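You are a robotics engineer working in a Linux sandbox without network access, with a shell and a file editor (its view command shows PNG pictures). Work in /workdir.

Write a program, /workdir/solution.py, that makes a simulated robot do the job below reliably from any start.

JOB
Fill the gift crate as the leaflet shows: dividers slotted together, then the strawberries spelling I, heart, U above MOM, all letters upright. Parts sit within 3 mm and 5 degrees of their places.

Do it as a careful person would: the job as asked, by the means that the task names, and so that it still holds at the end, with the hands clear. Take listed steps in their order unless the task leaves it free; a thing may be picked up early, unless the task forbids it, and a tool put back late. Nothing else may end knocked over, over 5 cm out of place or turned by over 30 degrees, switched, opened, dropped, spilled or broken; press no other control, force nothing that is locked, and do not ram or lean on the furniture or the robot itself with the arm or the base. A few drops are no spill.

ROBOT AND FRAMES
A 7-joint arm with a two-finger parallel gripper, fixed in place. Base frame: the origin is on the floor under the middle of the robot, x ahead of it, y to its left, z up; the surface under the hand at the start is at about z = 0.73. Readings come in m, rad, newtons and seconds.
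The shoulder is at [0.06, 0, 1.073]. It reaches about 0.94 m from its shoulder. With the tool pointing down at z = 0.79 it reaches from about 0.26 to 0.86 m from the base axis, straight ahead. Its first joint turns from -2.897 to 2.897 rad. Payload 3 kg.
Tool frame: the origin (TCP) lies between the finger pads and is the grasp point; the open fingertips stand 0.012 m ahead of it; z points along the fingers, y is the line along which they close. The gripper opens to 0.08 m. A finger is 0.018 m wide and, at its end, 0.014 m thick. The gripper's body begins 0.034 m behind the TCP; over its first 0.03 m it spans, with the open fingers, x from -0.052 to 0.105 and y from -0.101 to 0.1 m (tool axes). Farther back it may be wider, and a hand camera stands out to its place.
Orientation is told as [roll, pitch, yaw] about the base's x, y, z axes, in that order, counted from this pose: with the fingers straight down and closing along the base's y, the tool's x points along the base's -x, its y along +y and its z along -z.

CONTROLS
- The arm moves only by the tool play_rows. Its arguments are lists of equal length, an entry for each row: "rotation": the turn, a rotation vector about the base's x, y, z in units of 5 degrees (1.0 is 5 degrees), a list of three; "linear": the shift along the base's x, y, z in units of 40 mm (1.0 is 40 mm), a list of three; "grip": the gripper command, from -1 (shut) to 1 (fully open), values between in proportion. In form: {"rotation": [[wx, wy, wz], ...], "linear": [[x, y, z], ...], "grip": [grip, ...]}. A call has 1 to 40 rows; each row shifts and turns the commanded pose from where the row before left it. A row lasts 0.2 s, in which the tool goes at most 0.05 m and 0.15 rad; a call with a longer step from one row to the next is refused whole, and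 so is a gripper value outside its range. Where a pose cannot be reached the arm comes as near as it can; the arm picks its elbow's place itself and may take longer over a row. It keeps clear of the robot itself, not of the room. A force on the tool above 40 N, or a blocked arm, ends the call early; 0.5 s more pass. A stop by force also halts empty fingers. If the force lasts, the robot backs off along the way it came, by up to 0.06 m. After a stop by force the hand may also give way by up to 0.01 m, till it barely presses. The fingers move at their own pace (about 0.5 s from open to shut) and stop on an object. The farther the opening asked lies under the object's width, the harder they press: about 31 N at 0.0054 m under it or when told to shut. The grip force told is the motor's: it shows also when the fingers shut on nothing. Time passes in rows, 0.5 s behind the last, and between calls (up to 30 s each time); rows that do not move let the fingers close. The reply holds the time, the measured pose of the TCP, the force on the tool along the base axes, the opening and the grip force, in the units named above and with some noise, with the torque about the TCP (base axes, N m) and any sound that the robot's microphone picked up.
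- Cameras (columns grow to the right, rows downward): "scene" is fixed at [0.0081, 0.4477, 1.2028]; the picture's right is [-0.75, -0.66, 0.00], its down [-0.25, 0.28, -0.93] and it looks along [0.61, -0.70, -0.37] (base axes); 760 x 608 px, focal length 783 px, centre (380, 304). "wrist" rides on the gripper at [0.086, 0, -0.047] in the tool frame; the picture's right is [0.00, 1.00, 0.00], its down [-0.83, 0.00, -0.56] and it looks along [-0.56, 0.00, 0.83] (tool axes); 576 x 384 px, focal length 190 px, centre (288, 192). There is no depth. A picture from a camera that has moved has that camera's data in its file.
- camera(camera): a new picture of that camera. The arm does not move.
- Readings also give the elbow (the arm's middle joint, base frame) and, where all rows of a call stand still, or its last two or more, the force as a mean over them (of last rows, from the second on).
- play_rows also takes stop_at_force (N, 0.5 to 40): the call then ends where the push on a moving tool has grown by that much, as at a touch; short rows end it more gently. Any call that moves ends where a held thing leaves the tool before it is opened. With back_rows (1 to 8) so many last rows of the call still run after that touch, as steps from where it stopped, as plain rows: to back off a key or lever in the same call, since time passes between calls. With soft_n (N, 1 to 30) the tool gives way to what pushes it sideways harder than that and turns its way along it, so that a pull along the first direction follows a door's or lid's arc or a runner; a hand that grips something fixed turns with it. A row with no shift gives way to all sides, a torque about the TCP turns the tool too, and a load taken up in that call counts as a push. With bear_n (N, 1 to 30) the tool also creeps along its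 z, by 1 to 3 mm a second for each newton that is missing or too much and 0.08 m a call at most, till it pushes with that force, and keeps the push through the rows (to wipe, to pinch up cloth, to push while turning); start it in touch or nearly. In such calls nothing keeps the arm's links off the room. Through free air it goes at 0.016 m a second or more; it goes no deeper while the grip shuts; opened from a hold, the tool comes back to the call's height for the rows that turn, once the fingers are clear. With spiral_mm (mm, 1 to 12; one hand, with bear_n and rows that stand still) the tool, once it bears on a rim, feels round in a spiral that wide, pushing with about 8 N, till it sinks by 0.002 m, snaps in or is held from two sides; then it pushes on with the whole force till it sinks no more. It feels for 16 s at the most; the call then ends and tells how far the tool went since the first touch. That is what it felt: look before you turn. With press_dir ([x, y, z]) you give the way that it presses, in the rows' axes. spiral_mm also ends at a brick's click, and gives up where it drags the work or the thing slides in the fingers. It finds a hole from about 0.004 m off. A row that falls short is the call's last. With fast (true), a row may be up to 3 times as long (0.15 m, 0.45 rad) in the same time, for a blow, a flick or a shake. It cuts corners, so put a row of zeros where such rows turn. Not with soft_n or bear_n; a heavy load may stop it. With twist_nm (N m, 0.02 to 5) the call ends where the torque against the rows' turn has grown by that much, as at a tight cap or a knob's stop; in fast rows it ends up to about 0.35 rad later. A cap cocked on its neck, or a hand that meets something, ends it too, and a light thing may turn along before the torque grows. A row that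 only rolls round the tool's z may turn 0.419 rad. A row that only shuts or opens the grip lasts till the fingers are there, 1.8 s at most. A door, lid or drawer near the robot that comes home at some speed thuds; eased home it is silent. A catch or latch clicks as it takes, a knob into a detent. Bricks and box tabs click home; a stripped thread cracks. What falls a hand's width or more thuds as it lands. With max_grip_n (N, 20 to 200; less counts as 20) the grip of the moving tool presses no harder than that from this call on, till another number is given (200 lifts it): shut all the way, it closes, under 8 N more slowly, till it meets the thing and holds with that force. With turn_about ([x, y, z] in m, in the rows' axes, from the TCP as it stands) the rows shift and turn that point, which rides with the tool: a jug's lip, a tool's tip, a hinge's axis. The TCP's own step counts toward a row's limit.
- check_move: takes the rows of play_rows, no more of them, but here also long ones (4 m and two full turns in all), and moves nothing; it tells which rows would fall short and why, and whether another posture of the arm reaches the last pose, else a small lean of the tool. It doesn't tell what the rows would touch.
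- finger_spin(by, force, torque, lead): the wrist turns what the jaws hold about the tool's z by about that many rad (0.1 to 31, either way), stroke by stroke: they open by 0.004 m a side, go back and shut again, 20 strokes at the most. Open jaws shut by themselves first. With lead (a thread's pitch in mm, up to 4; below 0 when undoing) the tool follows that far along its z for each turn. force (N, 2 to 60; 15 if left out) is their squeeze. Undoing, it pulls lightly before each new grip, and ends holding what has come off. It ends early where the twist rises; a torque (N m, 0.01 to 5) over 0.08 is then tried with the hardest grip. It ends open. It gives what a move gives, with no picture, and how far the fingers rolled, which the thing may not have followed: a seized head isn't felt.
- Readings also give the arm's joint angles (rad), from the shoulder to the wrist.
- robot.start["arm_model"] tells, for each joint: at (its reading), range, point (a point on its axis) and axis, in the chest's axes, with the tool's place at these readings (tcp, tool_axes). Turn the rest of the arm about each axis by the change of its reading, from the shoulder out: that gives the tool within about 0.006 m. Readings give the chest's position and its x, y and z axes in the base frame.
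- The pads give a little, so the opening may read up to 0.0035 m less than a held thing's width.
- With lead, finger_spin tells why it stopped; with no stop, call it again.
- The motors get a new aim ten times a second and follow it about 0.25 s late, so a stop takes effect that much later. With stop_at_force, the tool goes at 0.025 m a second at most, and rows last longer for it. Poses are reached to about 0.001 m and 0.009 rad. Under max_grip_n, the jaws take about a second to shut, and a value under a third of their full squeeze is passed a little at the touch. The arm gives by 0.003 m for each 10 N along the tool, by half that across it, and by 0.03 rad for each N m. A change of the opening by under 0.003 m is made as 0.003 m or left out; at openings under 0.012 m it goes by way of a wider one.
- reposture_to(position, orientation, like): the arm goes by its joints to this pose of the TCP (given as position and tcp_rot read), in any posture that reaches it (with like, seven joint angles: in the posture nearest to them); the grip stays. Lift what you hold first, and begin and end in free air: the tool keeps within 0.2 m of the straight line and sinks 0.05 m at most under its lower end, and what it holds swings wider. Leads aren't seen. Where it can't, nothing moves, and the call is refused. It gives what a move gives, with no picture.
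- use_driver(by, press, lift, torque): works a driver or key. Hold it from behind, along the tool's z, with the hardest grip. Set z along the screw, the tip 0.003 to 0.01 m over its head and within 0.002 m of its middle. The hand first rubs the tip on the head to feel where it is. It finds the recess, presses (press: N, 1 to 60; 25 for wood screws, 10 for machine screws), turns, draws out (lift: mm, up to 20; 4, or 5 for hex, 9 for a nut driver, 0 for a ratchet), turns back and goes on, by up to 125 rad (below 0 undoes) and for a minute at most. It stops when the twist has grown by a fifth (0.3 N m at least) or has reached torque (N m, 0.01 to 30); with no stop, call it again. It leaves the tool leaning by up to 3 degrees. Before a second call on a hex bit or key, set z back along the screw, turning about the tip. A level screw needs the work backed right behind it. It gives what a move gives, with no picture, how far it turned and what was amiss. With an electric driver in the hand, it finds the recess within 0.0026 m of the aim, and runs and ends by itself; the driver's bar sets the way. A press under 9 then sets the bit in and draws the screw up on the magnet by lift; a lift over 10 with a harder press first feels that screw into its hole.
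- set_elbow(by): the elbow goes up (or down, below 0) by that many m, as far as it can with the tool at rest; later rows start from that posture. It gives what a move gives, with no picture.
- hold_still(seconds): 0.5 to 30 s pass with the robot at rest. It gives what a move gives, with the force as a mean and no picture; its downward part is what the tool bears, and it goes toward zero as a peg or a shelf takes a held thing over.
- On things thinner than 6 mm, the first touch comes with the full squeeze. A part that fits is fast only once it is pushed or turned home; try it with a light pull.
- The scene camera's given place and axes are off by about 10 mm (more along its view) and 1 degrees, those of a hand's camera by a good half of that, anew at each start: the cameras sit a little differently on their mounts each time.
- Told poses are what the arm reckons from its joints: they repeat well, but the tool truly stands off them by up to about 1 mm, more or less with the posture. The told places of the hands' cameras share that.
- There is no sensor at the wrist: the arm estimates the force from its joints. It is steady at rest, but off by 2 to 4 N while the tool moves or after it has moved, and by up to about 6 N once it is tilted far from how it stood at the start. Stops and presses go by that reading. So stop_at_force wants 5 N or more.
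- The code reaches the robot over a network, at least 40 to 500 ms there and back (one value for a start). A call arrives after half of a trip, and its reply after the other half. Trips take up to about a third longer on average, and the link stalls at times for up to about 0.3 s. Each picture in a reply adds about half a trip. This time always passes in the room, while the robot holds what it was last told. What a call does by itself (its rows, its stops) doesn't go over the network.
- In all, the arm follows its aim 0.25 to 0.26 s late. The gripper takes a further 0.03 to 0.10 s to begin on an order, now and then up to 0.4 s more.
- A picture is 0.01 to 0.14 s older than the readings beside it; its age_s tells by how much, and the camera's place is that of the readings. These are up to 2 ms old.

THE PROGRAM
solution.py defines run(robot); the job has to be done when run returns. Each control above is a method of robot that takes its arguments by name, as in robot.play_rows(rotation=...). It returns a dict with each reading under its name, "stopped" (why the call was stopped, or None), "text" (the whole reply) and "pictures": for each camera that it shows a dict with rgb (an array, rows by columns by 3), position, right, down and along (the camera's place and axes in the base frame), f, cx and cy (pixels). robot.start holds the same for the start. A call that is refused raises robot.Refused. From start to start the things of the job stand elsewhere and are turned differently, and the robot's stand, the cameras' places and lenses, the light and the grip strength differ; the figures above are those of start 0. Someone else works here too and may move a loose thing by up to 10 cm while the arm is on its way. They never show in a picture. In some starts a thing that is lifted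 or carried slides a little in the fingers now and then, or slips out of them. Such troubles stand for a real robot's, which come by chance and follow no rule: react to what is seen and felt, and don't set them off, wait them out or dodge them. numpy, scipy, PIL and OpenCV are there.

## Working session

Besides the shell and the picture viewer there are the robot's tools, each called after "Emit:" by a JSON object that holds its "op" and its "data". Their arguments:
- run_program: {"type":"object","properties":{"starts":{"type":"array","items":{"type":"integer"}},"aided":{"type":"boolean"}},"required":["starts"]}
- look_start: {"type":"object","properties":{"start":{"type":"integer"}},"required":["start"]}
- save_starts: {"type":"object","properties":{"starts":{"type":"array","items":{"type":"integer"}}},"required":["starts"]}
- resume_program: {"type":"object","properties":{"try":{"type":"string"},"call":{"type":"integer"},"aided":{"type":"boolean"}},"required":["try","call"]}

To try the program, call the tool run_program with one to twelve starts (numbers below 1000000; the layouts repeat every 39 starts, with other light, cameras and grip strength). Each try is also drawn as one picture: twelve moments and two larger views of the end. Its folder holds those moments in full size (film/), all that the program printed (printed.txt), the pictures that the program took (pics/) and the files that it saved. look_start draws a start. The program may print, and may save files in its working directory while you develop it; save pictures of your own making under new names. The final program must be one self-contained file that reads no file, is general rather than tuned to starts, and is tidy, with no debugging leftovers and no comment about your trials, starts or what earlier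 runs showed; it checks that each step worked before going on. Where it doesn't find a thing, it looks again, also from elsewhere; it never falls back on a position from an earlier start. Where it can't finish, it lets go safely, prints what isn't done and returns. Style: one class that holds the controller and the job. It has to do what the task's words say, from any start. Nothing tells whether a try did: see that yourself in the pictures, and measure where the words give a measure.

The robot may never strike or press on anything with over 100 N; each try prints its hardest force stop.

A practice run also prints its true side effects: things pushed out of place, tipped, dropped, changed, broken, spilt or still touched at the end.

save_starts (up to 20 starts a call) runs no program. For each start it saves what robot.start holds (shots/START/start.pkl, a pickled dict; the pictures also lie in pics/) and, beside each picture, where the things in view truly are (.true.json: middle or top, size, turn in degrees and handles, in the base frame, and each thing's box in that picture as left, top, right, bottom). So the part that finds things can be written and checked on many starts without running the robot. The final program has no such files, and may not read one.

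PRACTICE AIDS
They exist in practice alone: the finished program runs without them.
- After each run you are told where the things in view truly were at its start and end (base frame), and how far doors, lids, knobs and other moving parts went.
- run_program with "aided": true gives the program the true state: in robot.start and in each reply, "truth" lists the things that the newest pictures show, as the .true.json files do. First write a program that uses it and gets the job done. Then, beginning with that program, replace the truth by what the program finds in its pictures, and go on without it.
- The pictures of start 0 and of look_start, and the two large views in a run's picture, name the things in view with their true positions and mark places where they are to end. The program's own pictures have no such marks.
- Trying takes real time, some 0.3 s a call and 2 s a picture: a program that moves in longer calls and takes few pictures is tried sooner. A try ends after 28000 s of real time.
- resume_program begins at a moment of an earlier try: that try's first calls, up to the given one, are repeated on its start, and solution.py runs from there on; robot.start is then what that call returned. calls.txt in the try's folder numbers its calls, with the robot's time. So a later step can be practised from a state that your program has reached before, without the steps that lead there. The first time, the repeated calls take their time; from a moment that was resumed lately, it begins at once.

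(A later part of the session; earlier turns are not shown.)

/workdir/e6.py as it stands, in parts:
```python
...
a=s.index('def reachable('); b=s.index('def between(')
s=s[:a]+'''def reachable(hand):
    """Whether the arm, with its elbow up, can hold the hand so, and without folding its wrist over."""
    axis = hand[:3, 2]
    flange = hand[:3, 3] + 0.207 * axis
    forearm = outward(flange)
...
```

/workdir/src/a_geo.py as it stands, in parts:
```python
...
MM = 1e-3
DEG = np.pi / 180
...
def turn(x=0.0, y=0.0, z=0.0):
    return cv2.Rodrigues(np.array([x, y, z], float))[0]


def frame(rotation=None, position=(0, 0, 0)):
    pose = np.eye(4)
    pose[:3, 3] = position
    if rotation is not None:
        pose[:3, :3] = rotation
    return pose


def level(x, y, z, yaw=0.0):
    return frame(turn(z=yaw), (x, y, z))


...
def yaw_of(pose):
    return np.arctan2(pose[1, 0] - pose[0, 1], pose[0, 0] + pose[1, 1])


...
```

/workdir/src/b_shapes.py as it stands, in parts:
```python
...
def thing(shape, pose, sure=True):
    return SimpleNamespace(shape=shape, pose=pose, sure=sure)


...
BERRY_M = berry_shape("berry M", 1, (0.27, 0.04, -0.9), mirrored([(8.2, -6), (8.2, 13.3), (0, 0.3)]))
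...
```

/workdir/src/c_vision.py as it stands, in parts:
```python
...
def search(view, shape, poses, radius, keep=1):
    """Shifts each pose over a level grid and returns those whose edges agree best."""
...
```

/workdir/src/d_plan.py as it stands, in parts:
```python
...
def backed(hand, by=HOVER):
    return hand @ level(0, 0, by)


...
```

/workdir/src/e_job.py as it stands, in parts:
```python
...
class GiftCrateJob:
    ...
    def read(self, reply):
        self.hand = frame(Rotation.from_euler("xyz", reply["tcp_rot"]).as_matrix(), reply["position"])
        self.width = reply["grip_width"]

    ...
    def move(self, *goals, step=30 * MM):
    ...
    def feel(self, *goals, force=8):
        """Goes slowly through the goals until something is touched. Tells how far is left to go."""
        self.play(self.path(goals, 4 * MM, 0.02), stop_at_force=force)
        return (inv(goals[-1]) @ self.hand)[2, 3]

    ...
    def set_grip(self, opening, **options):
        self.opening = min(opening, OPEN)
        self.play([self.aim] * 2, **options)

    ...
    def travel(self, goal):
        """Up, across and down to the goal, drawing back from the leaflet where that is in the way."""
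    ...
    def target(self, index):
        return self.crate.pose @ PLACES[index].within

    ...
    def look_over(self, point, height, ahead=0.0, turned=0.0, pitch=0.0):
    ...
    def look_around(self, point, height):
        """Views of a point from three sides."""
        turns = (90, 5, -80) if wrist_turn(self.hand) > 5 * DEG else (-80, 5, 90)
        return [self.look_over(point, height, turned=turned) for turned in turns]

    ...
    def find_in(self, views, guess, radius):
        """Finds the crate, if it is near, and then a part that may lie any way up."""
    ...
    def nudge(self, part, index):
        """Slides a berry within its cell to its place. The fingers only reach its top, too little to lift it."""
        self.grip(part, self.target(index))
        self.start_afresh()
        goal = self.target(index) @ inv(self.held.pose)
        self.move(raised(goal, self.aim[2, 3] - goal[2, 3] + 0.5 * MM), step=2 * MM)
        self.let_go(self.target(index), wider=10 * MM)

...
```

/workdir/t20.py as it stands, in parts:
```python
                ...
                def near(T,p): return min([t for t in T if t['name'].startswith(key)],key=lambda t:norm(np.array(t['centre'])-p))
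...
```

```bash
cd /workdir && awk '/#220 /,/#236 /' runs/031_start134/trace.txt | cut -c1-200 | head -70; ls runs/031_start134/pics | sed -n 125,140p
```

```text
        #220 PIC 64
      = (view, view, view)
      find_in((view, view, view), berry M<592.4 -149.5 736.0 y-89.3 t0.0>, 0.0300)
        see_crate(view) = True crate<627.1 -205.0 730.1 y-89.3 t0.0> q0.95
      = berry M<594.6 -151.5 736.2 y-90.4 t0.0> q0.84 TRUTH d[0.6, 0.5, 0.2] tilt0 dyaw-0
    = berry M<594.6 -151.5 736.2 y-90.4 t0.0> q0.84
    is_seated(berry M<594.6 -151.5 736.2 y-90.4 t0.0> q0.84, 6, 1.0000) = False off 3.0mm 1.1deg rel [2.1, 2.2, 0.0, -1.1]
    nudge(berry M<594.6 -151.5 736.2 y-90.4 t0.0> q0.84, 6)
      grip(berry M<594.6 -151.5 736.2 y-90.4 t0.0> q0.84, <592.4 -149.4 736.2 y-89.3 t0.0>)
        plan_grip(berry M<594.6 -151.5 736.2 y-90.4 t0.0> q0.84, <592.4 -149.4 736.2 y-89.3 t0.0>) = across c29 o43 <602.6 -151.6 773.2 y-0.4 t0.0>
        #221 t503 play_rows rows 15 -> [603.1, -151.6, 821.1] y-0.4 w44.2 gf0 F[-0.0, 0.0, 1.0]  
        #222 PIC 65
        see_part(view, berry M<594.6 -151.5 736.2 y-90.4 t0.0> q0.84) = berry M<594.6 -151.5 736.2 y-90.4 t0.0> q0.84 TRUTH d[0.6, 0.5, 0.2] tilt0 dyaw-0
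        plan_grip(berry M<594.6 -151.5 736.2 y-90.4 t0.0> q0.84, <592.4 -149.4 736.2 y-89.3 t0.0>) = across c29 o43 <602.6 -151.6 773.2 y-0.4 t0.0>
        #223 t505 play_rows rows 2 -> [603.1, -151.6, 821.2] y-0.4 w44.2 gf0 F[-0.0, 0.0, 1.0]  
        #224 t507 play_rows rows 2 -> [602.6, -151.5, 803.1] y-0.4 w44.2 gf0 F[-1.0, 0.0, 0.0]  
        feel(<602.6 -151.6 773.2 y-0.4 t0.0>)
          #225 t509 play_rows rows 8 -> [603.0, -152.2, 773.5] y-0.4 w44.2 gf0 F[0.0, 2.0, 2.0]  
        = 0.0003
        #226 t511 play_rows rows 2 -> [603.2, -151.8, 775.4] y-0.5 w27.5 gf18 F[-0.0, 1.0, 5.0]  
      = across c29 o43 <602.6 -151.6 773.2 y-0.4 t0.0>
      #227 t513 play_rows rows 3 -> [601.5, -150.8, 779.9] y0.6 w22.1 gf18 F[-1.0, -4.0, 13.0]  
      let_go(<592.4 -149.4 736.2 y-89.3 t0.0>)
        #228 t516 play_rows rows 2 -> [602.0, -150.5, 779.6] y0.8 w32.3 gf0 F[-0.0, 0.0, 0.0]  
        #229 t518 play_rows rows 5 -> [599.6, -149.6, 822.1] y0.8 w32.3 gf0 F[-2.0, -1.0, -2.0]  
    examine(berry M<592.4 -149.4 736.2 y-89.3 t0.0>)
      look_around([0.592, -0.149, 0.753], 0.1100)
        #230 t521 play_rows rows 13 -> [591.8, -148.2, 838.4] y74.2 w79.9 gf0 F[-0.0, 1.0, -0.0]  
        #231 PIC 66
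        #232 t526 play_rows rows 14 -> [591.7, -147.9, 839.3] y-10.4 w79.9 gf0 F[1.0, -2.0, 0.0]  
        #233 PIC 67
        #234 t530 play_rows rows 14 -> [592.2, -149.4, 839.5] y-95.7 w79.9 gf0 F[-2.0, -0.0, 1.0]  
        #235 PIC 68
      = (view, view, view)
      find_in((view, view, view), berry M<592.4 -149.4 736.2 y-89.3 t0.0>, 0.0300)
        see_crate(view) = True crate<627.3 -205.0 730.2 y-89.3 t0.0> q0.95
      = berry M<594.7 -151.4 736.2 y-89.2 t0.0> q0.82 TRUTH d[0.7, 0.6, 0.2] tilt0 dyaw-0
    = berry M<594.7 -151.4 736.2 y-89.2 t0.0> q0.82
    is_seated(berry M<594.7 -151.4 736.2 y-89.2 t0.0> q0.82, 6, 1.0000) = False off 2.9mm 0.1deg rel [2.0, 2.1, 0.0, 0.1]
    nudge(berry M<594.7 -151.4 736.2 y-89.2 t0.0> q0.82, 6)
      grip(berry M<594.7 -151.4 736.2 y-89.2 t0.0> q0.82, <592.6 -149.4 736.2 y-89.3 t0.0>)
        plan_grip(berry M<594.7 -151.4 736.2 y-89.2 t0.0> q0.82, <592.6 -149.4 736.2 y-89.3 t0.0>) = across c29 o43 <602.7 -151.3 773.2 y0.8 t0.0>
        #236 t537 play_rows rows 16 -> [602.4, -151.2, 821.1] y0.5 w43.9 gf0 F[-0.0, 0.0, -1.0]  
244_wrist.json
244_wrist.png
246_wrist.json
246_wrist.png
256_wrist.json
256_wrist.png
258_wrist.json
258_wrist.png
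260_wrist.json
260_wrist.png
262_wrist.json
262_wrist.png
272_wrist.json
272_wrist.png
274_wrist.json
274_wrist.png
```

```bash
cd /workdir && cat > nud.py <<'E'
import re,sys,glob
for f in sorted(sum([glob.glob(f'runs/{p}*/trace.txt') for p in sys.argv[1:]],[])):
    L=open(f).read().split('\n')
    for i,l in enumerate(L):
        if l.strip().startswith('nudge('):
            pre=re.search(r'rel (.*)',L[i-1]); rows=[];post=None
            for m in L[i+1:i+70]:
                if m.strip().startswith('let_go'): rows=rows[-3:]; done=rows[:]
                r=re.search(r'-> \[.*, (.*?)\] y\S+ w(\S+) gf(\S+) F\[(.*)\]',m)
                if r: rows.append('z%s w%s F%s'%(r[1],r[2],r[4].split(', ')[2]))
                if 'is_seated' in m: post=re.search(r'rel (.*)',m)[1]; break
            print(f[5:18],l.split()[1][:5].split('<')[0],pre and pre[1],'->',post,'|',' ; '.join(done))
E
python nud.py 031 030 029 028 | grep -v 031_start134.*M | cut -c1-190
```

```text
028_start26/t I [-2.0, -2.4, 0.0, 0.8] -> [-0.6, 0.1, 0.0, 0.2] | z773.3 w43.0 F2.0 ; z773.5 w30.2 F2.0 ; z773.6 w30.2 F0.0
028_start26/t M [-1.4, 1.7, 0.0, 0.0] -> [-0.6, 0.8, 0.0, 0.2] | z773.0 w43.0 F-0.0 ; z774.2 w28.6 F3.0 ; z774.5 w28.3 F4.0
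028_start26/t I [-1.4, 1.9, 0.0, 1.4] -> [-0.4, 0.1, 0.0, 0.6] | z772.7 w43.5 F3.0 ; z772.8 w30.7 F1.0 ; z772.9 w30.7 F1.0
028_start30/t M [3.3, -6.3, 0.0, -3.8] -> [1.7, -0.5, 0.0, -1.0] | z772.8 w44.0 F2.0 ; z774.4 w27.8 F5.0 ; z778.4 w23.5 F11.0
028_start31/t I [0.2, -2.5, 0.0, 0.2] -> [-0.3, 0.2, 0.0, 0.3] | z773.2 w43.0 F1.0 ; z772.9 w30.1 F0.0 ; z773.0 w30.1 F0.0
028_start31/t O [3.0, -0.7, 0.0, -3.3] -> [-0.1, 0.6, 0.0, -0.3] | z772.9 w43.0 F1.0 ; z773.0 w30.1 F1.0 ; z773.4 w30.1 F2.0
028_start32/t I [-2.3, 0.5, 0.0, -0.9] -> [-0.6, -0.3, 0.0, 1.2] | z772.8 w44.6 F-1.0 ; z772.8 w30.7 F-1.0 ; z772.8 w30.7 F-2.0
028_start32/t heart [-0.6, -3.1, 0.0, -3.0] -> [-1.3, -1.5, 0.0, -0.9] | z772.6 w44.6 F-1.0 ; z773.2 w29.4 F2.0 ; z773.9 w29.0 F1.0
028_start32/t O [1.8, -0.9, 0.0, -0.7] -> [-1.4, 0.6, 0.0, 0.9] | z772.5 w44.6 F-1.0 ; z772.5 w30.7 F1.0 ; z772.4 w30.7 F-1.0
028_start32/t heart [-1.1, -1.6, 0.0, -1.0] -> [-0.5, -0.6, 0.0, 0.3] | z772.4 w44.6 F-2.0 ; z773.1 w29.4 F1.0 ; z773.7 w29.0 F1.0
028_start34/t heart [1.3, -1.3, 0.0, -3.8] -> [0.2, -0.9, 0.0, -1.2] | z772.8 w44.0 F2.0 ; z773.7 w28.8 F3.0 ; z774.4 w28.4 F4.0
028_start34/t O [0.7, -2.0, 0.0, -0.4] -> [0.6, -0.7, 0.0, -0.0] | z772.3 w44.2 F3.0 ; z772.3 w30.6 F3.0 ; z772.5 w30.6 F2.0
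028_start35/t I [2.0, -0.2, 0.0, 0.7] -> [0.5, -0.5, 0.0, -0.1] | z772.2 w43.2 F2.0 ; z772.3 w30.2 F2.0 ; z772.3 w30.2 F2.0
028_start35/t O [0.3, -2.3, 0.0, 0.2] -> [-0.0, 0.2, 0.0, 0.1] | z772.3 w42.9 F3.0 ; z772.1 w30.4 F4.0 ; z772.3 w30.4 F3.0
029_start100/ I [1.0, -2.9, -0.0, -1.0] -> [0.1, 0.8, 0.0, -0.2] | z772.8 w41.9 F0.0 ; z773.3 w30.4 F-0.0 ; z773.5 w30.4 F-1.0
029_start102/ I [0.4, -2.3, 0.0, 0.0] -> [-0.4, 0.0, 0.0, -0.1] | z773.2 w41.9 F4.0 ; z773.2 w30.4 F4.0 ; z773.0 w30.4 F3.0
029_start102/ U [-1.0, -1.6, 0.0, 2.1] -> [0.0, 0.3, 0.0, 0.5] | z773.7 w42.6 F2.0 ; z772.4 w30.7 F2.0 ; z773.3 w30.7 F1.0
029_start102/ M [1.9, -1.3, 0.0, -1.6] -> [2.3, -0.7, 0.0, -1.1] | z773.7 w41.9 F4.0 ; z775.4 w27.5 F6.0 ; z777.7 w24.3 F9.0
029_start102/ M [2.3, -0.7, 0.0, -1.1] -> [1.5, -0.6, 0.0, -0.1] | z773.2 w43.4 F4.0 ; z774.8 w27.8 F7.0 ; z775.2 w27.5 F5.0
029_start104/ I [-1.0, -2.9, -0.0, 0.5] -> [-1.0, 0.2, -0.0, 0.2] | z773.9 w42.8 F2.0 ; z773.7 w30.0 F2.0 ; z773.5 w30.0 F-0.0
029_start104/ O [-0.3, -1.8, 0.0, -0.1] -> [0.1, 0.3, 0.0, -0.3] | z773.1 w42.0 F2.0 ; z773.0 w30.2 F2.0 ; z773.2 w30.2 F2.0
029_start114/ I [2.8, -1.1, 0.0, -2.2] -> [-0.2, 0.2, 0.0, 0.4] | z772.3 w44.4 F2.0 ; z772.3 w30.8 F1.0 ; z772.2 w30.6 F0.0
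029_start114/ heart [2.5, -0.2, 0.0, -0.0] -> [1.2, -0.3, 0.0, -1.4] | z773.0 w44.4 F1.0 ; z774.1 w28.5 F2.0 ; z774.6 w28.3 F4.0
029_start114/ M [2.2, -0.2, 0.0, -1.6] -> [3.2, 0.1, 0.0, 0.2] | z773.7 w44.4 F3.0 ; z775.2 w27.6 F6.0 ; z775.3 w27.4 F5.0
029_start114/ M [3.2, 0.1, 0.0, 0.2] -> [3.3, 0.5, 0.0, 0.2] | z773.6 w42.6 F0.0 ; z775.5 w27.4 F3.0 ; z778.8 w22.5 F10.0
029_start114/ M [3.3, 0.5, 0.0, 0.2] -> [2.8, 0.2, -0.0, 0.6] | z773.1 w43.0 F1.0 ; z774.9 w27.8 F4.0 ; z778.0 w23.9 F10.0
029_start114/ M [2.8, 0.2, -0.0, 0.6] -> [1.6, 0.7, 0.0, 0.1] | z773.5 w43.0 F1.0 ; z775.0 w27.6 F5.0 ; z775.3 w27.4 F4.0
029_start117/ I [-0.2, 1.8, 0.0, -1.7] -> [-0.0, 0.7, 0.0, 0.2] | z772.9 w44.4 F-2.0 ; z773.2 w30.5 F-2.0 ; z773.3 w30.5 F-1.0
029_start117/ M [-1.3, 1.9, 0.0, -0.7] -> [-1.4, 0.6, 0.0, -0.6] | z774.0 w42.0 F-2.0 ; z774.7 w27.8 F0.0 ; z775.6 w27.6 F0.0
029_start117/ O [-0.2, 2.3, 0.0, -0.0] -> [-0.2, 0.5, 0.0, 0.7] | z774.1 w42.5 F-0.0 ; z774.1 w30.0 F-1.0 ; z774.0 w30.0 F-1.0
030_start119/ I [-1.8, -0.6, 0.0, 0.1] -> [-1.2, -0.1, 0.0, 0.9] | z773.2 w42.9 F-1.0 ; z773.2 w30.4 F-0.0 ; z773.1 w30.4 F-1.0
030_start119/ heart [-1.5, -1.3, 0.0, 0.1] -> [-1.2, -1.1, 0.0, -0.4] | z772.5 w42.9 F1.0 ; z773.7 w29.0 F4.0 ; z774.5 w28.7 F4.0
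030_start119/ heart [-1.2, -1.1, 0.0, -0.4] -> [-1.1, -1.2, 0.0, -0.7] | z772.8 w42.6 F1.0 ; z773.8 w28.7 F4.0 ; z774.7 w28.4 F4.0
030_start119/ heart [-1.1, -1.2, 0.0, -0.7] -> [-0.7, -1.0, 0.0, -0.7] | z772.7 w42.9 F1.0 ; z773.0 w29.0 F2.0 ; z774.5 w28.7 F3.0
030_start119/ U [-1.7, -1.0, 0.0, 0.2] -> [-1.0, -0.2, 0.0, 0.3] | z772.7 w42.9 F0.0 ; z772.7 w30.4 F0.0 ; z772.9 w30.4 F1.0
030_start119/ M [-1.5, -0.7, 0.0, -0.3] -> [0.7, 0.1, 0.0, 0.4] | z772.0 w44.2 F-1.0 ; z774.1 w28.1 F2.0 ; z775.1 w27.7 F4.0
030_start119/ O [-1.0, -1.2, 0.0, -1.0] -> [-0.4, -0.6, 0.0, 0.6] | z773.7 w42.9 F2.0 ; z773.3 w30.4 F-1.0 ; z773.4 w30.4 F-1.0
030_start120/ I [-1.5, 0.1, -0.0, 0.1] -> [-0.8, -0.5, 0.0, 1.0] | z772.8 w44.0 F1.0 ; z772.6 w30.3 F1.0 ; z773.5 w30.3 F0.0
030_start120/ O [-1.4, -1.2, 0.0, -1.5] -> [-0.4, 0.3, 0.0, 0.8] | z772.9 w43.7 F1.0 ; z772.7 w30.3 F1.0 ; z773.6 w30.3 F2.0
030_start121/ M [2.0, -0.2, 0.0, 3.0] -> [1.4, 0.3, 0.0, -0.2] | z773.8 w42.3 F1.0 ; z775.1 w27.9 F3.0 ; z777.8 w24.3 F11.0
030_start123/ U [0.7, -1.3, 0.0, -0.5] -> [0.3, -0.5, 0.0, -0.2] | z772.4 w43.0 F-0.0 ; z772.5 w30.6 F0.0 ; z773.3 w30.6 F0.0
030_start123/ O [1.3, -0.9, 0.0, 0.5] -> [-1.1, -0.1, 0.0, 0.0] | z772.5 w43.0 F3.0 ; z773.0 w30.6 F2.0 ; z773.1 w30.6 F2.0
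030_start124/ I [0.5, -2.0, 0.0, 0.4] -> [0.3, -0.6, -0.0, 0.8] | z773.4 w43.1 F0.0 ; z773.4 w30.6 F-0.0 ; z773.6 w30.6 F-0.0
030_start125/ O [1.2, -1.0, 0.0, -0.3] -> [1.2, -0.1, 0.0, -0.4] | z773.7 w44.0 F-1.0 ; z773.9 w30.0 F-1.0 ; z774.0 w30.0 F-1.0
030_start126/ U [1.5, -0.9, 0.0, -0.8] -> [0.4, -0.3, 0.0, -0.5] | z772.7 w42.8 F1.0 ; z772.9 w30.4 F1.0 ; z774.0 w30.4 F0.0
030_start127/ I [0.6, -2.5, 0.0, -0.5] -> [0.6, -0.6, 0.0, 0.1] | z773.4 w43.0 F2.0 ; z773.1 w30.6 F1.0 ; z773.1 w30.6 F0.0
030_start127/ M [0.6, 1.9, 0.0, 0.2] -> [-0.6, 1.2, 0.0, -0.5] | z773.1 w42.9 F4.0 ; z774.4 w28.5 F6.0 ; z774.7 w28.1 F7.0
030_start129/ heart [2.1, -0.8, 0.0, 0.9] -> [-0.4, -0.6, 0.0, 0.1] | z773.2 w41.9 F2.0 ; z773.7 w29.1 F5.0 ; z775.0 w28.5 F5.0
030_start129/ U [0.1, -0.7, 0.0, -4.1] -> [-4.3, -0.3, 0.0, 1.5] | z773.0 w42.0 F3.0 ; z772.8 w30.7 F6.0 ; z772.7 w30.7 F1.0
030_start129/ U [-4.3, -0.3, 0.0, 1.5] -> [-0.1, 0.3, 0.0, 1.1] | z773.4 w44.7 F2.0 ; z773.4 w30.5 F1.0 ; z773.2 w30.5 F1.0
031_start118/ I [0.7, -2.8, 0.0, -0.4] -> [0.3, 0.2, 0.0, -0.8] | z773.0 w42.5 F1.0 ; z773.1 w30.1 F1.0 ; z773.3 w30.1 F-0.0
031_start118/ heart [3.1, -0.4, 0.0, -1.2] -> [0.5, -1.2, 0.0, -1.1] | z773.7 w44.3 F3.0 ; z774.6 w28.2 F5.0 ; z775.5 w27.6 F4.0
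031_start118/ O [1.7, 2.5, 0.0, 2.4] -> [0.4, 0.0, 0.0, 0.2] | z772.8 w44.0 F0.0 ; z772.8 w30.4 F0.0 ; z773.0 w30.4 F-1.0
031_start122/ I [0.0, -3.5, 0.0, 0.6] -> [0.6, 0.7, -0.0, -0.3] | z773.6 w42.8 F-0.0 ; z773.6 w30.2 F-0.0 ; z773.4 w30.2 F-2.0
031_start122/ U [-0.7, -1.8, 0.0, -0.1] -> [0.1, 0.1, 0.0, -0.8] | z773.2 w44.0 F-0.0 ; z772.9 w30.4 F0.0 ; z772.9 w30.4 F1.0
031_start122/ M [-0.9, -1.2, 0.0, 0.6] -> [-0.1, -0.9, 0.0, -0.4] | z772.8 w44.0 F3.0 ; z774.4 w28.0 F4.0 ; z774.9 w27.8 F5.0
031_start122/ O [-0.1, -1.6, 0.0, -0.9] -> [0.1, -0.2, -0.0, 0.2] | z773.0 w44.2 F-0.0 ; z773.0 w30.4 F-0.0 ; z774.0 w30.4 F-1.0
031_start131/ M [-1.6, 0.1, 0.0, 1.1] -> [-0.8, 0.1, 0.0, -0.2] | z774.0 w43.0 F-3.0 ; z774.6 w28.1 F0.0 ; z775.7 w27.6 F2.0
031_start132/ O [0.4, -1.7, 0.0, -0.3] -> [0.6, 0.2, 0.0, 0.2] | z772.8 w42.8 F1.0 ; z772.9 w30.7 F-0.0 ; z773.0 w30.7 F-1.0
031_start134/ I [-0.6, -3.3, 0.0, 1.1] -> [0.7, -0.1, 0.0, -0.3] | z774.0 w43.9 F1.0 ; z773.8 w30.3 F2.0 ; z774.0 w30.3 F1.0
031_start134/ U [1.0, -1.1, 0.0, 0.4] -> [0.1, -0.7, 0.0, -0.1] | z773.0 w43.9 F2.0 ; z773.4 w30.6 F1.0 ; z773.2 w30.6 F1.0
031_start135/ I [1.1, -3.2, 0.0, 0.0] -> [-0.2, 0.3, 0.0, -0.3] | z773.0 w42.6 F1.0 ; z772.8 w30.6 F0.0 ; z773.3 w30.6 F0.0
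031_start136/ heart [-0.3, -1.8, 0.0, -2.8] -> [0.3, -1.0, 0.0, -1.5] | z772.3 w42.8 F1.0 ; z773.9 w28.9 F1.0 ; z774.7 w28.5 F2.0
031_start136/ O [1.4, 1.2, 0.0, 3.6] -> [0.1, -0.0, 0.0, -0.6] | z772.7 w42.6 F2.0 ; z772.8 w30.6 F1.0 ; z772.7 w30.6 F-1.0
031_start137/ I [-0.1, -2.1, -0.0, 0.4] -> [-0.2, 0.1, -0.0, 0.1] | z772.7 w42.0 F-1.0 ; z772.6 w30.8 F-1.0 ; z772.5 w30.8 F-0.0
031_start137/ O [0.4, -0.4, 0.0, 5.7] -> [-0.6, -0.4, 0.0, 0.1] | z773.4 w42.0 F-0.0 ; z773.4 w30.4 F-0.0 ; z773.7 w30.4 F1.0
031_start138/ I [-2.1, -0.4, 0.0, 0.4] -> [-0.9, 0.1, 0.0, 0.6] | z772.7 w43.0 F2.0 ; z772.7 w30.1 F0.0 ; z772.4 w30.1 F-2.0
```

```bash
cd /workdir && cat mkres.py; cat exp.sh; ls exp; grep -n "BERRY_WIDEST\|BERRY_AXIS\|CRATE_HEIGHT =\|CRATE_FLOOR =\|FINGERTIP =" src/b_shapes.py src/a_geo.py | head; sed -n 1,206p src/b_shapes.py
```

```text
# mkres.py RUN CALL EXP : solution.py that restores the job's state of that moment and runs exp/EXP.py
import sys,glob,pickle,numpy as np
run,call,exp=sys.argv[1],int(sys.argv[2]),sys.argv[3]
L=[r for t,r in pickle.load(open(f'runs/{run}/log.pkl','rb')) if t not in('find','start')]
s=L[call-1]['state']
def lit(x):
    if isinstance(x,np.ndarray): return 'np.array(%r)'%x.tolist()
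    if isinstance(x,dict): return '{'+','.join('%r:%s'%(k,lit(v)) for k,v in x.items())+'}'
    if isinstance(x,(list,tuple)): return '['+','.join(map(lit,x))+']'
    return repr(x if not isinstance(x,np.floating) else float(x))
src=''.join(open(f).read() for f in sorted(glob.glob('src/[a-z]_*.py')))+open('dbg.py').read()
src+='\n_S='+lit(s)+'''
_SH={s.name:s for s in BERRIES+(LONG,SHORT)}
def _restore(j):
    s=_S; j.mount=s['mount']; j.calibrated=True; j.crate=thing(CRATE,s['crate']); j.filled=set(s['filled'])
    j.rack=s['rack'] is not None and thing(RACK,s['rack']) or None; j.leaflet=s['leaflet'] is not None and thing(LEAFLET,s['leaflet']) or None
    j.loose=[thing(_SH[n],p) for n,p in s['loose']]; j.stray=s['stray'] and thing(_SH[s['stray'][0]],s['stray'][1])
    if s['held']: j.held=SimpleNamespace(shape=_SH[s['held'][0]],pose=s['held'][1],direct=True); j.opening=0.0
    else: j.opening=min(s['width'],.08)
_orig=GiftCrateJob.run
'''+open(f'exp/{exp}.py').read()+'''
def _run(j): _restore(j); experiment(j)
GiftCrateJob.run=_run
'''
open('solution.py','w').write(src); compile(src,'s','exec'); print('ok')
#!/bin/bash
cd /workdir; cat src/[a-z]_*.py dbg.py exp/common.py exp/$1.py > solution.py; python -m py_compile solution.py && echo built
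a1.py
a2.py
a3.py
a4.py
b1.py
b2.py
common.py
d1.py
g23.py
g8.py
go.py
n1.py
src/b_shapes.py:104:    return (in_cup | (np.hypot(x, z - BERRY_AXIS) < egg_radius(y) - 0.6 * MM)).any(1)
src/b_shapes.py:111:    egg = EGG_RADII[:, None, None] * spokes + np.c_[0 * EGG_Y, EGG_Y, 0 * EGG_Y + BERRY_AXIS][:, None]
src/b_shapes.py:115:    on_egg = (unit(egg - [0, 0, BERRY_AXIS]) @ ball.T).argmax(0)
src/b_shapes.py:120:    gap = gap[np.hypot(gap[:, 0], CUP_HEIGHT - BERRY_AXIS) > egg_radius(gap[:, 1])]
src/b_shapes.py:121:    leaves = np.vstack([spokes[::5] * r * MM + [0, (21.5 + 0.4 * r) * MM, BERRY_AXIS] for r in (5, 11)])
src/b_shapes.py:141:        return np.c_[flat, BERRY_AXIS + np.sqrt(r ** 2 - flat[:, 0] ** 2)]
src/a_geo.py:22:FINGERTIP = 12 * MM
src/a_geo.py:26:CRATE_HEIGHT = 30 * MM
src/a_geo.py:27:CRATE_FLOOR = 6 * MM
src/a_geo.py:33:BERRY_AXIS = 19.5 * MM

# ---------------------------------------------------------------- shapes of the things

def along_lines(lines, step):
    """Points and their directions along straight lines given by their two ends."""
    points, directions = [], []
    for start, end, *own_step in lines:
        start, span = np.array(start, float), np.subtract(end, start)
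        count = max(1, round(norm(span) / (own_step[0] if own_step else step)))
        points.append(start + np.outer((np.arange(count) + 0.5) / count, span))
        directions.append(np.tile(unit(span), (count, 1)))
    return np.vstack(points), np.vstack(directions)


def crate_shape():
    (x, y), (xi, yi), top, floor = CRATE_HALF, CRATE_INNER, CRATE_HEIGHT, CRATE_FLOOR
    mouth, slot = 6 * MM, 2.2 * MM
    lines = []
    for a, b in product((1, -1), repeat=2):
        for z in (0, top):
            lines += [((0, a * y, z), (b * x, a * y, z)), ((a * x, 0, z), (a * x, b * y, z))]
        lines += [((0, a * yi, floor), (b * xi, a * yi, floor), 10 * MM),
                  ((a * xi, 0, floor), (a * xi, b * yi, floor), 10 * MM),
                  ((a * xi, b * mouth, top), (a * xi, b * yi, top)),
                  ((0, a * yi, top), (b * (SLOT_X - mouth), a * yi, top)),
                  ((b * (SLOT_X + mouth), a * yi, top), (b * xi, a * yi, top)),
                  ((a * x, b * y, 0), (a * x, b * y, top))]
        sides = [(a * xi, b * slot), (b * (SLOT_X - slot), a * yi), (b * (SLOT_X + slot), a * yi)]
        lines += [((u, v, floor + 3 * MM), (u, v, top - 5 * MM)) for u, v in sides]
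    points, directions = along_lines(lines, 5 * MM)
    walls = [box(-x, x, a * yi, a * y, 0, top) for a in (1, -1)]
    walls += [box(a * xi, a * x, -y, y, 0, top) for a in (1, -1)]
    return SimpleNamespace(name="crate", points=points, directions=directions, body=None,
                           solid=points[points[:, 2] > floor], plate=box(-x, x, -y, y, 0, floor),
                           boxes=np.array(walls + [box(-x, x, -y, y, 0, floor)]))


def rack_shape():
    x, y = 95 * MM, 60 * MM
    lines = [line for a in (1, -1) for z in (0, RACK_TOP)
             for line in (((-x, a * y, z), (x, a * y, z)), ((a * x, -y, z), (a * x, y, z)))]
    points, directions = along_lines(lines, 5 * MM)
    cleats = [(side * u * MM, k * RACK_PITCH + v * MM, RACK_TOP + 8 * MM)
              for side, u, k, v in product((1, -1), (47, 55, 63), (-1, 0, 1), (-9, -3, 3, 9))]
    plate = box(-x, x, -y, y, 0, RACK_TOP)
    return SimpleNamespace(name="rack", points=points, directions=directions, body=None,
                           solid=np.vstack([cleats, points]), plate=plate, boxes=np.array([plate]))


def leaflet_shape():
    """A board that leans back from its front edge, where its origin lies."""
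    x, depth, top = 0.21, 0.15, 0.265
    steps = [box(-x, x, (k + 0.5) / 12 * depth, depth, 0, (k + 0.45) / 12 * top) for k in range(12)]
    board = [(u, v * depth, v * top) for u in np.linspace(-x, x, 29) for v in np.linspace(0, 1, 21)]
    return SimpleNamespace(name="leaflet", body=None, solid=np.array(board), boxes=np.array(steps))


def divider_shape(name, length, notches, notched_edge):
    """A slat along x whose notches reach from one edge (0 below, 1 above) to its middle."""
    x, y, top = length / 2, 2 * MM, DIVIDER_HEIGHT
    cuts = [-x] + [notch + side * 5 * MM for notch in notches for side in (-1, 1)] + [x]
    rim, back = (0, top) if notched_edge == 0 else (top, 0)
    lines, sides = [], []
    for a in (1, -1):
        lines += [((u, a * y, rim), (v, a * y, rim)) for u, v in zip(cuts[::2], cuts[1::2])]
        lines += [((-x, a * y, back), (x, a * y, back))]
        lines += [((a * x, -0.6 * y, z), (a * x, 0.6 * y, z), 0.6 * MM) for z in (0, top)]
        lines += [((a * x, b * y, 0), (a * x, b * y, top), 3 * MM) for b in (1, -1)]
        sides += [((notch + b * 2.2 * MM, a * y, 0.85 * rim + 0.15 * back),
                   (notch + b * 2.2 * MM, a * y, 0.55 * rim + 0.45 * back), 2.4 * MM)
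                  for notch in notches for b in (1, -1)]
    points, directions = along_lines(lines + sides, 5 * MM)
    middle = np.array([0, 0, top / 2])
    faces = np.sign(points - middle) * (np.abs(points - middle) > np.array([x, y, top / 2]) - 1e-6)
    return SimpleNamespace(
        name=name, points=points, directions=directions, faces=faces, notches=along_lines(sides, MM)[0],
        body=None, solid=points, length=length, middle=middle, boxes=np.array([box(-x, x, -y, y, 0, top)]))


def evenly_around(count):
    """Directions spread evenly over the sphere."""
    z, angle = np.linspace(-1, 1, count), np.arange(count) * np.pi * (3 - np.sqrt(5))
    return np.c_[np.sqrt(1 - z ** 2) * np.cos(angle), np.sqrt(1 - z ** 2) * np.sin(angle), z]


def egg_radius(y):
    return np.interp(y, EGG_Y, EGG_RADII)


def cup_radii(z):
    return CUP_FOOT + np.multiply.outer(z / CUP_HEIGHT, CUP_RIM - CUP_FOOT)


def oval(radii, z, count):
    angle = np.arange(count) * 2 * np.pi / count
    return np.c_[radii[0] * np.cos(angle), radii[1] * np.sin(angle), np.full(count, z)]


def behind_berry(points, towards):
    """Which of a berry's own points its egg or its cup hides in these directions."""
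    x, y, z = (points[:, None] + np.arange(1, 46, 2)[:, None] * MM * towards[..., None, :]).transpose(2, 0, 1)
    wall = np.hypot(*(np.stack([x, y], -1) / cup_radii(np.clip(z, 0, CUP_HEIGHT))).transpose(2, 0, 1))
    in_cup = (z > 0.3 * MM) & (z < CUP_HEIGHT - 0.3 * MM) & (wall < 0.97)
    return (in_cup | (np.hypot(x, z - BERRY_AXIS) < egg_radius(y) - 0.6 * MM)).any(1)


def berry_form():
    """What all berries share: an egg that lies along y in an oval cup, with leaves at +y. Its skin is
    a sample of the surface, with the area that each point shows towards each of the DIRECTIONS."""
    spokes = oval((1, 1), 0, 40)[:, [0, 2, 1]]
    egg = EGG_RADII[:, None, None] * spokes + np.c_[0 * EGG_Y, EGG_Y, 0 * EGG_Y + BERRY_AXIS][:, None]
    egg_normals = unit(spokes - np.gradient(EGG_RADII, EGG_Y)[:, None, None] * np.array([0, 1, 0]))
    egg, egg_normals = egg.reshape(-1, 3), egg_normals.reshape(-1, 3)
    ball = evenly_around(170)
    on_egg = (unit(egg - [0, 0, BERRY_AXIS]) @ ball.T).argmax(0)
    on_egg = on_egg[egg[on_egg, 2] > CUP_HEIGHT]
    wall = np.vstack([oval(cup_radii(z), z, 22) for z in np.array([2, 6, 10]) * MM])
    foot = np.vstack([oval(CUP_FOOT * size, 0, count) for size, count in ((0.2, 3), (0.55, 9), (0.88, 16))])
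    gap = np.vstack([oval(CUP_RIM * size, CUP_HEIGHT, 26) for size in (0.76, 0.93)])
    gap = gap[np.hypot(gap[:, 0], CUP_HEIGHT - BERRY_AXIS) > egg_radius(gap[:, 1])]
    leaves = np.vstack([spokes[::5] * r * MM + [0, (21.5 + 0.4 * r) * MM, BERRY_AXIS] for r in (5, 11)])
    parts = [(COAT, egg[on_egg], egg_normals[on_egg], 25), (CUP, wall, unit(wall * [1, 0.7, 0] - [0, 0, 9 * MM]), 25),
             (CUP, foot, [0, 0, -1], 32), (GAP, gap, [0, 0, 1], 18), (LEAF, leaves, [0, 0, 0], 10)]
    skin = np.vstack([points for _, points, _, _ in parts])
    kinds = np.concatenate([[kind] * len(points) for kind, points, _, _ in parts])
    facing = np.vstack([np.broadcast_to(normals, points.shape) * area for _, points, normals, area in parts])
    shown = np.where(kinds == LEAF, 10, np.maximum(DIRECTIONS @ facing.T, 0))
    shown *= np.array([~behind_berry(skin, direction) for direction in DIRECTIONS])
    solid = np.vstack([skin[kinds != GAP], oval(CUP_RIM, CUP_HEIGHT, 30)])
    hull = np.vstack([egg[1::2], leaves] + [oval(cup_radii(z), z, 40) for z in np.linspace(0, CUP_HEIGHT, 4)])
    return SimpleNamespace(body=egg, body_normals=egg_normals, skin=skin, kinds=kinds, solid=solid, hull=hull,
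                           shown=(shown / shown.sum(1).mean()).astype(np.float32), middle=np.array([0, 0, 17 * MM]),
                           boxes=np.array([box(-18, 18, -6, 21, 0, 32), box(-11, 11, -24, 27, 0, 38)]) * MM)


def berry_shape(name, letter_sign, colour, strokes):
    """A berry with a raised letter that is lighter (+1) or darker (-1) than its coat. Strokes are
    given in mm as seen from above."""
    def on_coat(flat):
        r = egg_radius(flat[:, 1]) + 0.6 * MM
        return np.c_[flat, BERRY_AXIS + np.sqrt(r ** 2 - flat[:, 0] ** 2)]

    lines = [(a, b) for stroke in strokes for a, b in zip(stroke, stroke[1:])]
    flat, flat_directions = along_lines(np.array(lines) * MM, 1.2 * MM)
    points, body, normals = on_coat(flat), BERRY.body, BERRY.body_normals
    to_letter = norm(body[:, None] - points, axis=2)
    bare = (to_letter.min(1) > 3 * MM) & (body[:, 2] > 17 * MM) & (np.abs(body[:, 1] + 2 * MM) < 19 * MM)
    return SimpleNamespace(
        **vars(BERRY), name=name, points=points, normals=normals[to_letter.argmin(0)],
        directions=unit(on_coat(flat + 1e-4 * flat_directions) - points), letter_sign=letter_sign,
        colour=np.array(colour), coat=body[bare][::3], coat_normals=normals[bare][::3])


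def finger_boxes(opening, margin=0.0):
    """The fingers in the hand's frame: the pads, and the wider parts behind them."""
    gap = opening / 2
    boxes = [box(-x, x, side * (gap + y0), side * (gap + y1), z0, z1) for side in (1, -1)
             for x, y0, y1, z0, z1 in np.array([(9, 0, 14, -12, 10), (11, 4, 22, 6, 22),
                                                (12, 2, 30, 20, 50)]) * MM]
    return np.array(boxes) + np.array([[-margin], [margin]])


def hand_boxes(opening):
    body, camera = box(-40, 52, -101, 101, 34, 120), box(-108, -40, -25, 25, 30, 90)
    wrist = box(-70, 70, -70, 70, 120, 300)
    return np.vstack([finger_boxes(opening), np.array([body, camera, wrist]) * MM])


def thing(shape, pose, sure=True):
    return SimpleNamespace(shape=shape, pose=pose, sure=sure)


def is_divider(shape):
    return shape is LONG or shape is SHORT


def mirrored(half):
    return [half, [(-x, y) for x, y in half]]


DIRECTIONS = evenly_around(1200)
NEAREST_DIRECTION = cKDTree(DIRECTIONS)
BERRY_SWEEP = np.linspace(0, np.pi, 33)
EGG_Y = -23.5 * MM + 43.5 * MM * (1 - np.cos(BERRY_SWEEP)) / 2
EGG_RADII = CubicSpline(np.linspace(0, np.pi, 9), [0, 4.7, 9.1, 13.0, 16.1, 17.3, 16.1, 10.9, 0],
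                        bc_type="natural")(BERRY_SWEEP) * MM
CUP_FOOT, CUP_RIM, CUP_HEIGHT = np.array([16, 20]) * MM, np.array([20.5, 25]) * MM, 11 * MM
COAT, CUP, GAP, LEAF, LETTER = range(5)
CUP_COLOUR, GAP_COLOUR = np.array([0.35, -0.06, -1.25]), np.array([0.25, 0.05, -1.95])
LEAF_COLOUR, SLAT_COLOUR = np.array([0.05, -0.35, -1.1]), np.array([0.26, -0.17, -0.25])
BERRY = berry_form()
CRATE = crate_shape()
RACK = rack_shape()
LEAFLET = leaflet_shape()
LONG = divider_shape("long divider", 172 * MM, (-SLOT_X, SLOT_X), 1)
SHORT = divider_shape("short divider", 140 * MM, (0,), 0)
BERRY_I = berry_shape("berry I", -1, (0.135, 0.11, 0.15), [
    [(0, -5), (0, 13.2)], [(-5.4, -5), (5.4, -5)], [(-5.4, 13.2), (5.4, 13.2)]])
BERRY_HEART = berry_shape("berry heart", 1, (0.95, 0.13, -0.6), mirrored(
    [(0, 8.3), (0.9, 10.6), (3.6, 12.8), (7.6, 12.0), (9.6, 8.2), (7.8, 3.4), (1.0, -3.2), (0, -5)]))
BERRY_U = berry_shape("berry U", -1, (0.40, 0.24, -0.05), mirrored(
    [(7.3, 13.2), (7.3, 1.0), (6.3, -2.0), (3.7, -4.2), (0, -5)]))
BERRY_M = berry_shape("berry M", 1, (0.27, 0.04, -0.9), mirrored([(8.2, -6), (8.2, 13.3), (0, 0.3)]))
BERRY_O = berry_shape("berry O", -1, (0.34, -0.21, -0.35), mirrored(
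    [(7.3 * np.sin(a), 4.1 + 9.1 * np.cos(a)) for a in np.linspace(0, np.pi, 9)]))
BERRIES = (BERRY_I, BERRY_HEART, BERRY_U, BERRY_M, BERRY_O)
```

```bash
cd /workdir && cat > exp/n2.py <<'E'
def tru(j,key,near):
    j.look_over(near,0.11); T=[r for t,r in _LOG if r.get('truth')][-1]['truth']
    t=min([t for t in T if t['name'].startswith(key)],key=lambda t:norm(np.array(t['centre'])[:2]-near[:2]))
    return level(*t['centre'][:2],0.7362,t['yaw']*DEG)@level(0,-MM,0)
def experiment(j):
    rng=np.random.default_rng(1)
    T=j.target(6); j.stray=None
    offs=[(-2,-2),(2,-2),(2,2),(-2,2),(0,0),(2.5,0),(0,0),(0,-2.5),(0,0)]
    for shut,zup in ((28,0),(26,0),(30,-0.5),(28,-1.5)):
        out=[]
        for o in offs:
            P=tru(j,'brown',T[:3,3]); G=T@level(o[0]*MM,o[1]*MM,0)
            hand=P@frame(turn(z=np.pi/2),(0,8*MM,37*MM))
            j.opening=43*MM; j.travel(backed(hand)); j.move(backed(hand,30*MM)); j.feel(hand)
            inh=inv(j.hand)@P; inh[1,3]=0; z0=j.hand[2,3]
            j.set_grip(shut*MM,max_grip_n=20); w1=j.width; z1=j.hand[2,3]
            goal=G@inv(inh); goal[2,3]=z0+zup*MM+0.5*MM
            j.move(goal,step=2*MM); w2=j.width; z2=j.hand[2,3]
            j.set_grip(j.width+10*MM); j.move(backed(j.aim),step=15*MM)
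            Q=tru(j,'brown',T[:3,3]); a=inv(G)@P; b=inv(G)@Q
            out.append('%.1f,%.1f>%.1f,%.1f/%.0f w%.1f dz%.1f'%(*a[:2,3]*1e3,*b[:2,3]*1e3,yaw_of(b)/DEG,w2*1e3,(z2-z0)*1e3))
        print(shut,zup,' | '.join(out))
E
python mkres.py 031_start134 190 n2; sed -n 185,193p runs/031_start134/calls.txt | cut -c1-120
```

```text
ok
185 418.1 s play_rows
186 418.6 s camera
187 422.6 s play_rows
188 422.9 s camera
189 426.9 s play_rows
190 427.5 s camera
191 433.5 s play_rows
192 433.9 s camera
193 436.1 s play_rows
```

Emit:
{"op": "resume_program", "data": {"try": "031_start134", "call": 190, "aided": true}}

```text
start 134: the program ran to its end; ended at 929 s after 282 calls; force stops 0; side effects: letter is still touched; picture: runs/032_start134/film.png
truly, at the start (base frame, m): gift crate middle [0.62, -0.203, 0.745], turned -89.0 degrees; long divider middle [0.664, 0.042, 0.75], turned -81.0 degrees; short divider middle [0.585, 0.03, 0.75], turned -81.0 degrees; short divider middle [0.625, 0.036, 0.75], turned -81.0 degrees; white letter strawberry middle [0.517, -0.452, 0.749], turned 143.0 degrees; red heart strawberry middle [0.513, -0.341, 0.749], turned -103.0 degrees; pink letter strawberry middle [0.681, -0.362, 0.752], turned -80.0 degrees; brown letter strawberry middle [0.684, -0.432, 0.753], turned -100.0 degrees; beige letter strawberry middle [0.7, -0.517, 0.753], turned -47.0 degrees; brown letter strawberry middle [0.592, -0.376, 0.753], turned 98.0 degrees; divider rack middle [0.625, 0.036, 0.738], turned -81.0 degrees
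truly, at the end (base frame, m): gift crate middle [0.627, -0.207, 0.745], turned -89.0 degrees; long divider middle [0.627, -0.207, 0.748], turned -89.0 degrees; short divider middle [0.626, -0.179, 0.748], turned -179.0 degrees; short divider middle [0.627, -0.235, 0.748], turned -179.0 degrees; white letter strawberry middle [0.661, -0.152, 0.755], turned -89.0 degrees; red heart strawberry middle [0.662, -0.206, 0.755], turned -87.0 degrees; pink letter strawberry middle [0.663, -0.263, 0.754], turned -88.0 degrees; beige letter strawberry middle [0.7, -0.517, 0.753], turned -47.0 degrees; brown letter strawberry middle [0.591, -0.15, 0.755], turned -89.0 degrees; divider rack middle [0.628, 0.036, 0.738], turned -81.0 degrees; baking tray middle [0.642, -0.433, 0.735], turned -88.0 degrees; crate leaflet middle [0.888, -0.229, 0.863], turned -101.0 degrees
28 0 3.5,2.5>2.4,0.5/0 w29.2 dz1.4 | -1.6,0.5>0.4,0.5/-1 w29.6 dz1.1 | 0.4,-3.5>0.4,-1.5/-2 w29.2 dz1.5 | 4.4,-1.5>1.5,-0.5/-1 w28.9 dz1.3 | -0.5,1.5>0.5,0.5/0 w29.2 dz1.1 | -2.0,0.5>-0.1,-0.5/-1 w29.2 dz1.0 | 2.4,-0.5>1.5,0.5/0 w28.9 dz1.2 | 1.5,3.0>0.4,-1.0/-1 w28.9 dz0.6 | 0.4,-3.5>1.5,-0.5/1 w29.6 dz0.6
26 0 3.5,1.5>2.5,1.5/0 w28.2 dz2.0 | -1.5,1.5>0.4,-0.5/-1 w27.9 dz2.2 | 0.4,-4.5>0.5,0.5/-1 w27.9 dz1.9 | 4.5,0.5>2.5,0.5/0 w27.9 dz2.5 | 0.5,2.5>0.5,0.5/0 w27.9 dz1.5 | -2.0,0.5>1.0,0.5/-1 w28.2 dz1.8 | 3.5,0.5>2.5,0.5/-1 w26.9 dz2.7 | 2.5,3.0>1.4,0.0/0 w27.5 dz2.4 | 1.4,-2.5>1.4,-0.5/-1 w27.9 dz2.2
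       ~~~~~~~~~^^
  File "solution.py", line 2072, in _run
    def _run(j): _restore(j); experiment(j)
                              ~~~~~~~~~~^^^
  File "solution.py", line 2066, in experiment
    j.move(goal,step=2*MM); w2=j.width; z2=j.hand[2,3]
    ~~~~~~^^^^^^^^^^^^^^^^
  File "solution.py", line 1283, in move
    raise RuntimeError(f"a move was stopped: {stopped}")
RuntimeError: a move was stopped: stopped in row 3: the held thing left the tool; the commanded pose is now the measured one

ERR 0,0,0/0 -1,0,0/0 -0,0,0/0 2,-0,0/0 -0,0,0/2 1,0,0/1 -2,-2,0/0t1 311,101,-2/42 -114,-2,0/0t1
calls 282 pics 51 cpu 3
```

```bash
cd /workdir && cat > exp/n2.py <<'E'
def tru(j,key,near):
    return j.find_in(j.look_around(near+[0,0,.017],0.11),thing(BERRY_M,level(*near,j.target(6)[0,0]*0+yaw_of(j.target(6)))),0.03).pose
def experiment(j):
    j.stray=None
    offs=[(-2,-2),(2,-2),(2,2),(-2,2),(2.5,0),(0,0),(0,-2.5),(0,0)]
    P=tru(j,'brown',j.target(6)[:3,3])
    for shut,gain,zup in ((27,1,0),(24,1,0),(27,1.5,0),(0,1,-3)):
        out=[]
        for o in offs:
          try:
            T=j.target(6); G=T@level(o[0]*MM,o[1]*MM,0)
            hand=level(*P[:2,3],T[2,3],yaw_of(P))@frame(turn(z=np.pi/2),(0,8*MM,37*MM))
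            j.opening=43*MM; j.travel(backed(hand)); j.move(backed(hand,30*MM)); j.feel(hand)
            inh=inv(j.hand)@P; inh[1,3]=0; z0=j.hand[2,3]
            j.set_grip(shut*MM,max_grip_n=20); w1=j.width; z1=j.hand[2,3]
            goal=G@inv(inh); goal[2,3]=z0+zup*MM+0.5*MM
            j.move(goal,step=2*MM); e=(goal-j.hand)[:3,3]*[1,1,0]
            if gain>1: j.move(frame(None,e)@j.aim)
            e2=inv(G)[:3,:3]@(j.hand-goal)[:3,3]; w2=j.width; z2=j.hand[2,3]
          except RuntimeError as x: print(x)
          j.set_grip(j.width+10*MM); j.move(backed(j.aim),step=15*MM)
          Q=tru(j,'brown',T[:3,3]); a=inv(G)@P; b=inv(G)@Q; P=Q
          out.append('%.1f,%.1f>%.1f,%.1f h%.1f,%.1f w%.1f dz%.1f'%(*a[:2,3]*1e3,*b[:2,3]*1e3,*e2[:2]*1e3,w2*1e3,(z2-z0)*1e3))
        print(shut,gain,zup,' | '.join(out))
E
python mkres.py 031_start134 190 n2
```

```text
ok
```

Emit:
{"op": "resume_program", "data": {"try": "031_start134", "call": 190, "aided": true}}

```text
start 134: the program ran to its end; ended at 1434 s after 430 calls; force stops 0; side effects: none; picture: runs/033_start134/film.png
truly, at the start (base frame, m): gift crate middle [0.62, -0.203, 0.745], turned -89.0 degrees; long divider middle [0.664, 0.042, 0.75], turned -81.0 degrees; short divider middle [0.585, 0.03, 0.75], turned -81.0 degrees; short divider middle [0.625, 0.036, 0.75], turned -81.0 degrees; white letter strawberry middle [0.517, -0.452, 0.749], turned 143.0 degrees; red heart strawberry middle [0.513, -0.341, 0.749], turned -103.0 degrees; pink letter strawberry middle [0.681, -0.362, 0.752], turned -80.0 degrees; brown letter strawberry middle [0.684, -0.432, 0.753], turned -100.0 degrees; beige letter strawberry middle [0.7, -0.517, 0.753], turned -47.0 degrees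; brown letter strawberry middle [0.592, -0.376, 0.753], turned 98.0 degrees; divider rack middle [0.625, 0.036, 0.738], turned -81.0 degrees
truly, at the end (base frame, m): gift crate middle [0.627, -0.202, 0.745], turned -89.0 degrees; long divider middle [0.627, -0.203, 0.748], turned -89.0 degrees; short divider middle [0.627, -0.175, 0.748], turned -179.0 degrees; short divider middle [0.628, -0.231, 0.748], turned -179.0 degrees; white letter strawberry middle [0.661, -0.147, 0.755], turned -89.0 degrees; red heart strawberry middle [0.662, -0.202, 0.755], turned -87.0 degrees; pink letter strawberry middle [0.662, -0.259, 0.754], turned -89.0 degrees; brown letter strawberry middle [0.684, -0.432, 0.753], turned -100.0 degrees; beige letter strawberry middle [0.7, -0.517, 0.753], turned -47.0 degrees; brown letter strawberry middle [0.595, -0.15, 0.755], turned -90.0 degrees; divider rack middle [0.628, 0.036, 0.738], turned -81.0 degrees; crate leaflet middle [0.888, -0.229, 0.863], turned -101.0 degrees; baking tray middle [0.642, -0.433, 0.735], turned -88.0 degrees
27 1 0 3.1,3.4>0.9,0.2 h-0.0,0.1 w28.6 dz1.8 | -3.2,0.2>-0.2,0.5 h-0.6,0.7 w28.9 dz1.2 | -0.3,-3.5>0.6,-0.3 h0.0,0.5 w28.9 dz1.3 | 3.7,-0.4>1.8,0.2 h0.8,-0.1 w28.2 dz2.2 | -2.8,2.1>0.2,0.2 h-0.3,-0.1 w28.6 dz1.4 | 2.7,0.2>1.5,-0.6 h0.6,-0.6 w28.2 dz1.9 | 0.5,1.8>0.4,0.5 h-0.1,0.4 w28.9 dz0.5 | -0.8,-2.1>0.2,-0.9 h-0.7,-0.5 w28.9 dz1.2
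24 1 0 1.9,1.3>2.3,1.5 h0.5,0.6 w27.5 dz2.5 | 0.6,1.0>1.8,2.5 h0.5,1.1 w27.9 dz2.3 | 1.6,-1.5>2.5,-0.1 h1.5,-0.1 w27.5 dz2.1 | 6.7,-0.1>2.9,1.9 h1.6,0.3 w25.8 dz4.2 | -1.7,3.8>0.7,1.4 h-0.5,0.5 w27.2 dz2.4 | 3.1,1.4>3.1,1.0 h1.8,0.9 w26.2 dz3.4 | 3.2,3.6>2.2,3.9 h1.7,2.0 w25.2 dz4.3 | 2.3,1.4>2.6,0.9 h1.0,0.8 w27.5 dz2.4
27 1.5 0 4.6,3.0>1.2,0.5 h0.3,0.1 w28.2 dz1.9 | -2.8,0.5>0.7,-0.4 h0.4,-0.1 w28.9 dz0.9 | 0.6,-4.5>0.9,-0.6 h0.1,-0.1 w28.9 dz0.9 | 4.8,-0.6>0.4,0.8 h0.4,0.3 w28.6 dz1.9 | -2.5,2.0>1.0,-0.7 h0.4,-0.3 w28.9 dz1.3 | 3.3,-0.5>0.6,-0.5 h-0.6,-0.4 w27.9 dz1.8 | 0.7,1.9>-0.0,0.3 h-0.5,-0.1 w28.6 dz1.9 | 0.0,-2.2>0.3,-0.6 h-0.1,-0.3 w28.9 dz1.4
0 1 -3 2.1,1.3>3.1,1.9 h1.5,1.5 w27.9 dz1.9 | -0.9,1.9>0.3,1.9 h-0.8,1.6 w27.5 dz2.0 | 0.3,-2.0>1.7,-0.7 h0.5,-0.4 w27.5 dz2.2 | 5.7,-0.9>4.8,1.1 h3.2,0.4 w27.9 dz1.6 | 1.5,2.8>2.4,2.8 h0.9,2.0 w27.5 dz2.0 | 4.8,2.8>3.8,1.9 h2.2,1.9 w27.5 dz2.5 | 3.6,5.1>2.6,3.4 h2.0,2.5 w24.8 dz3.6 | 3.6,1.7>2.8,1.6 h2.1,1.4 w27.2 dz2.3
ERR 1,-0,0/0 0,-1,0/0 0,-1,0/0 2,-0,0/0 1,-0,0/2 2,-1,0/0 3,2,0/-1 316,100,-2/42 -109,2,0/-1
calls 430 pics 99 cpu 28
```

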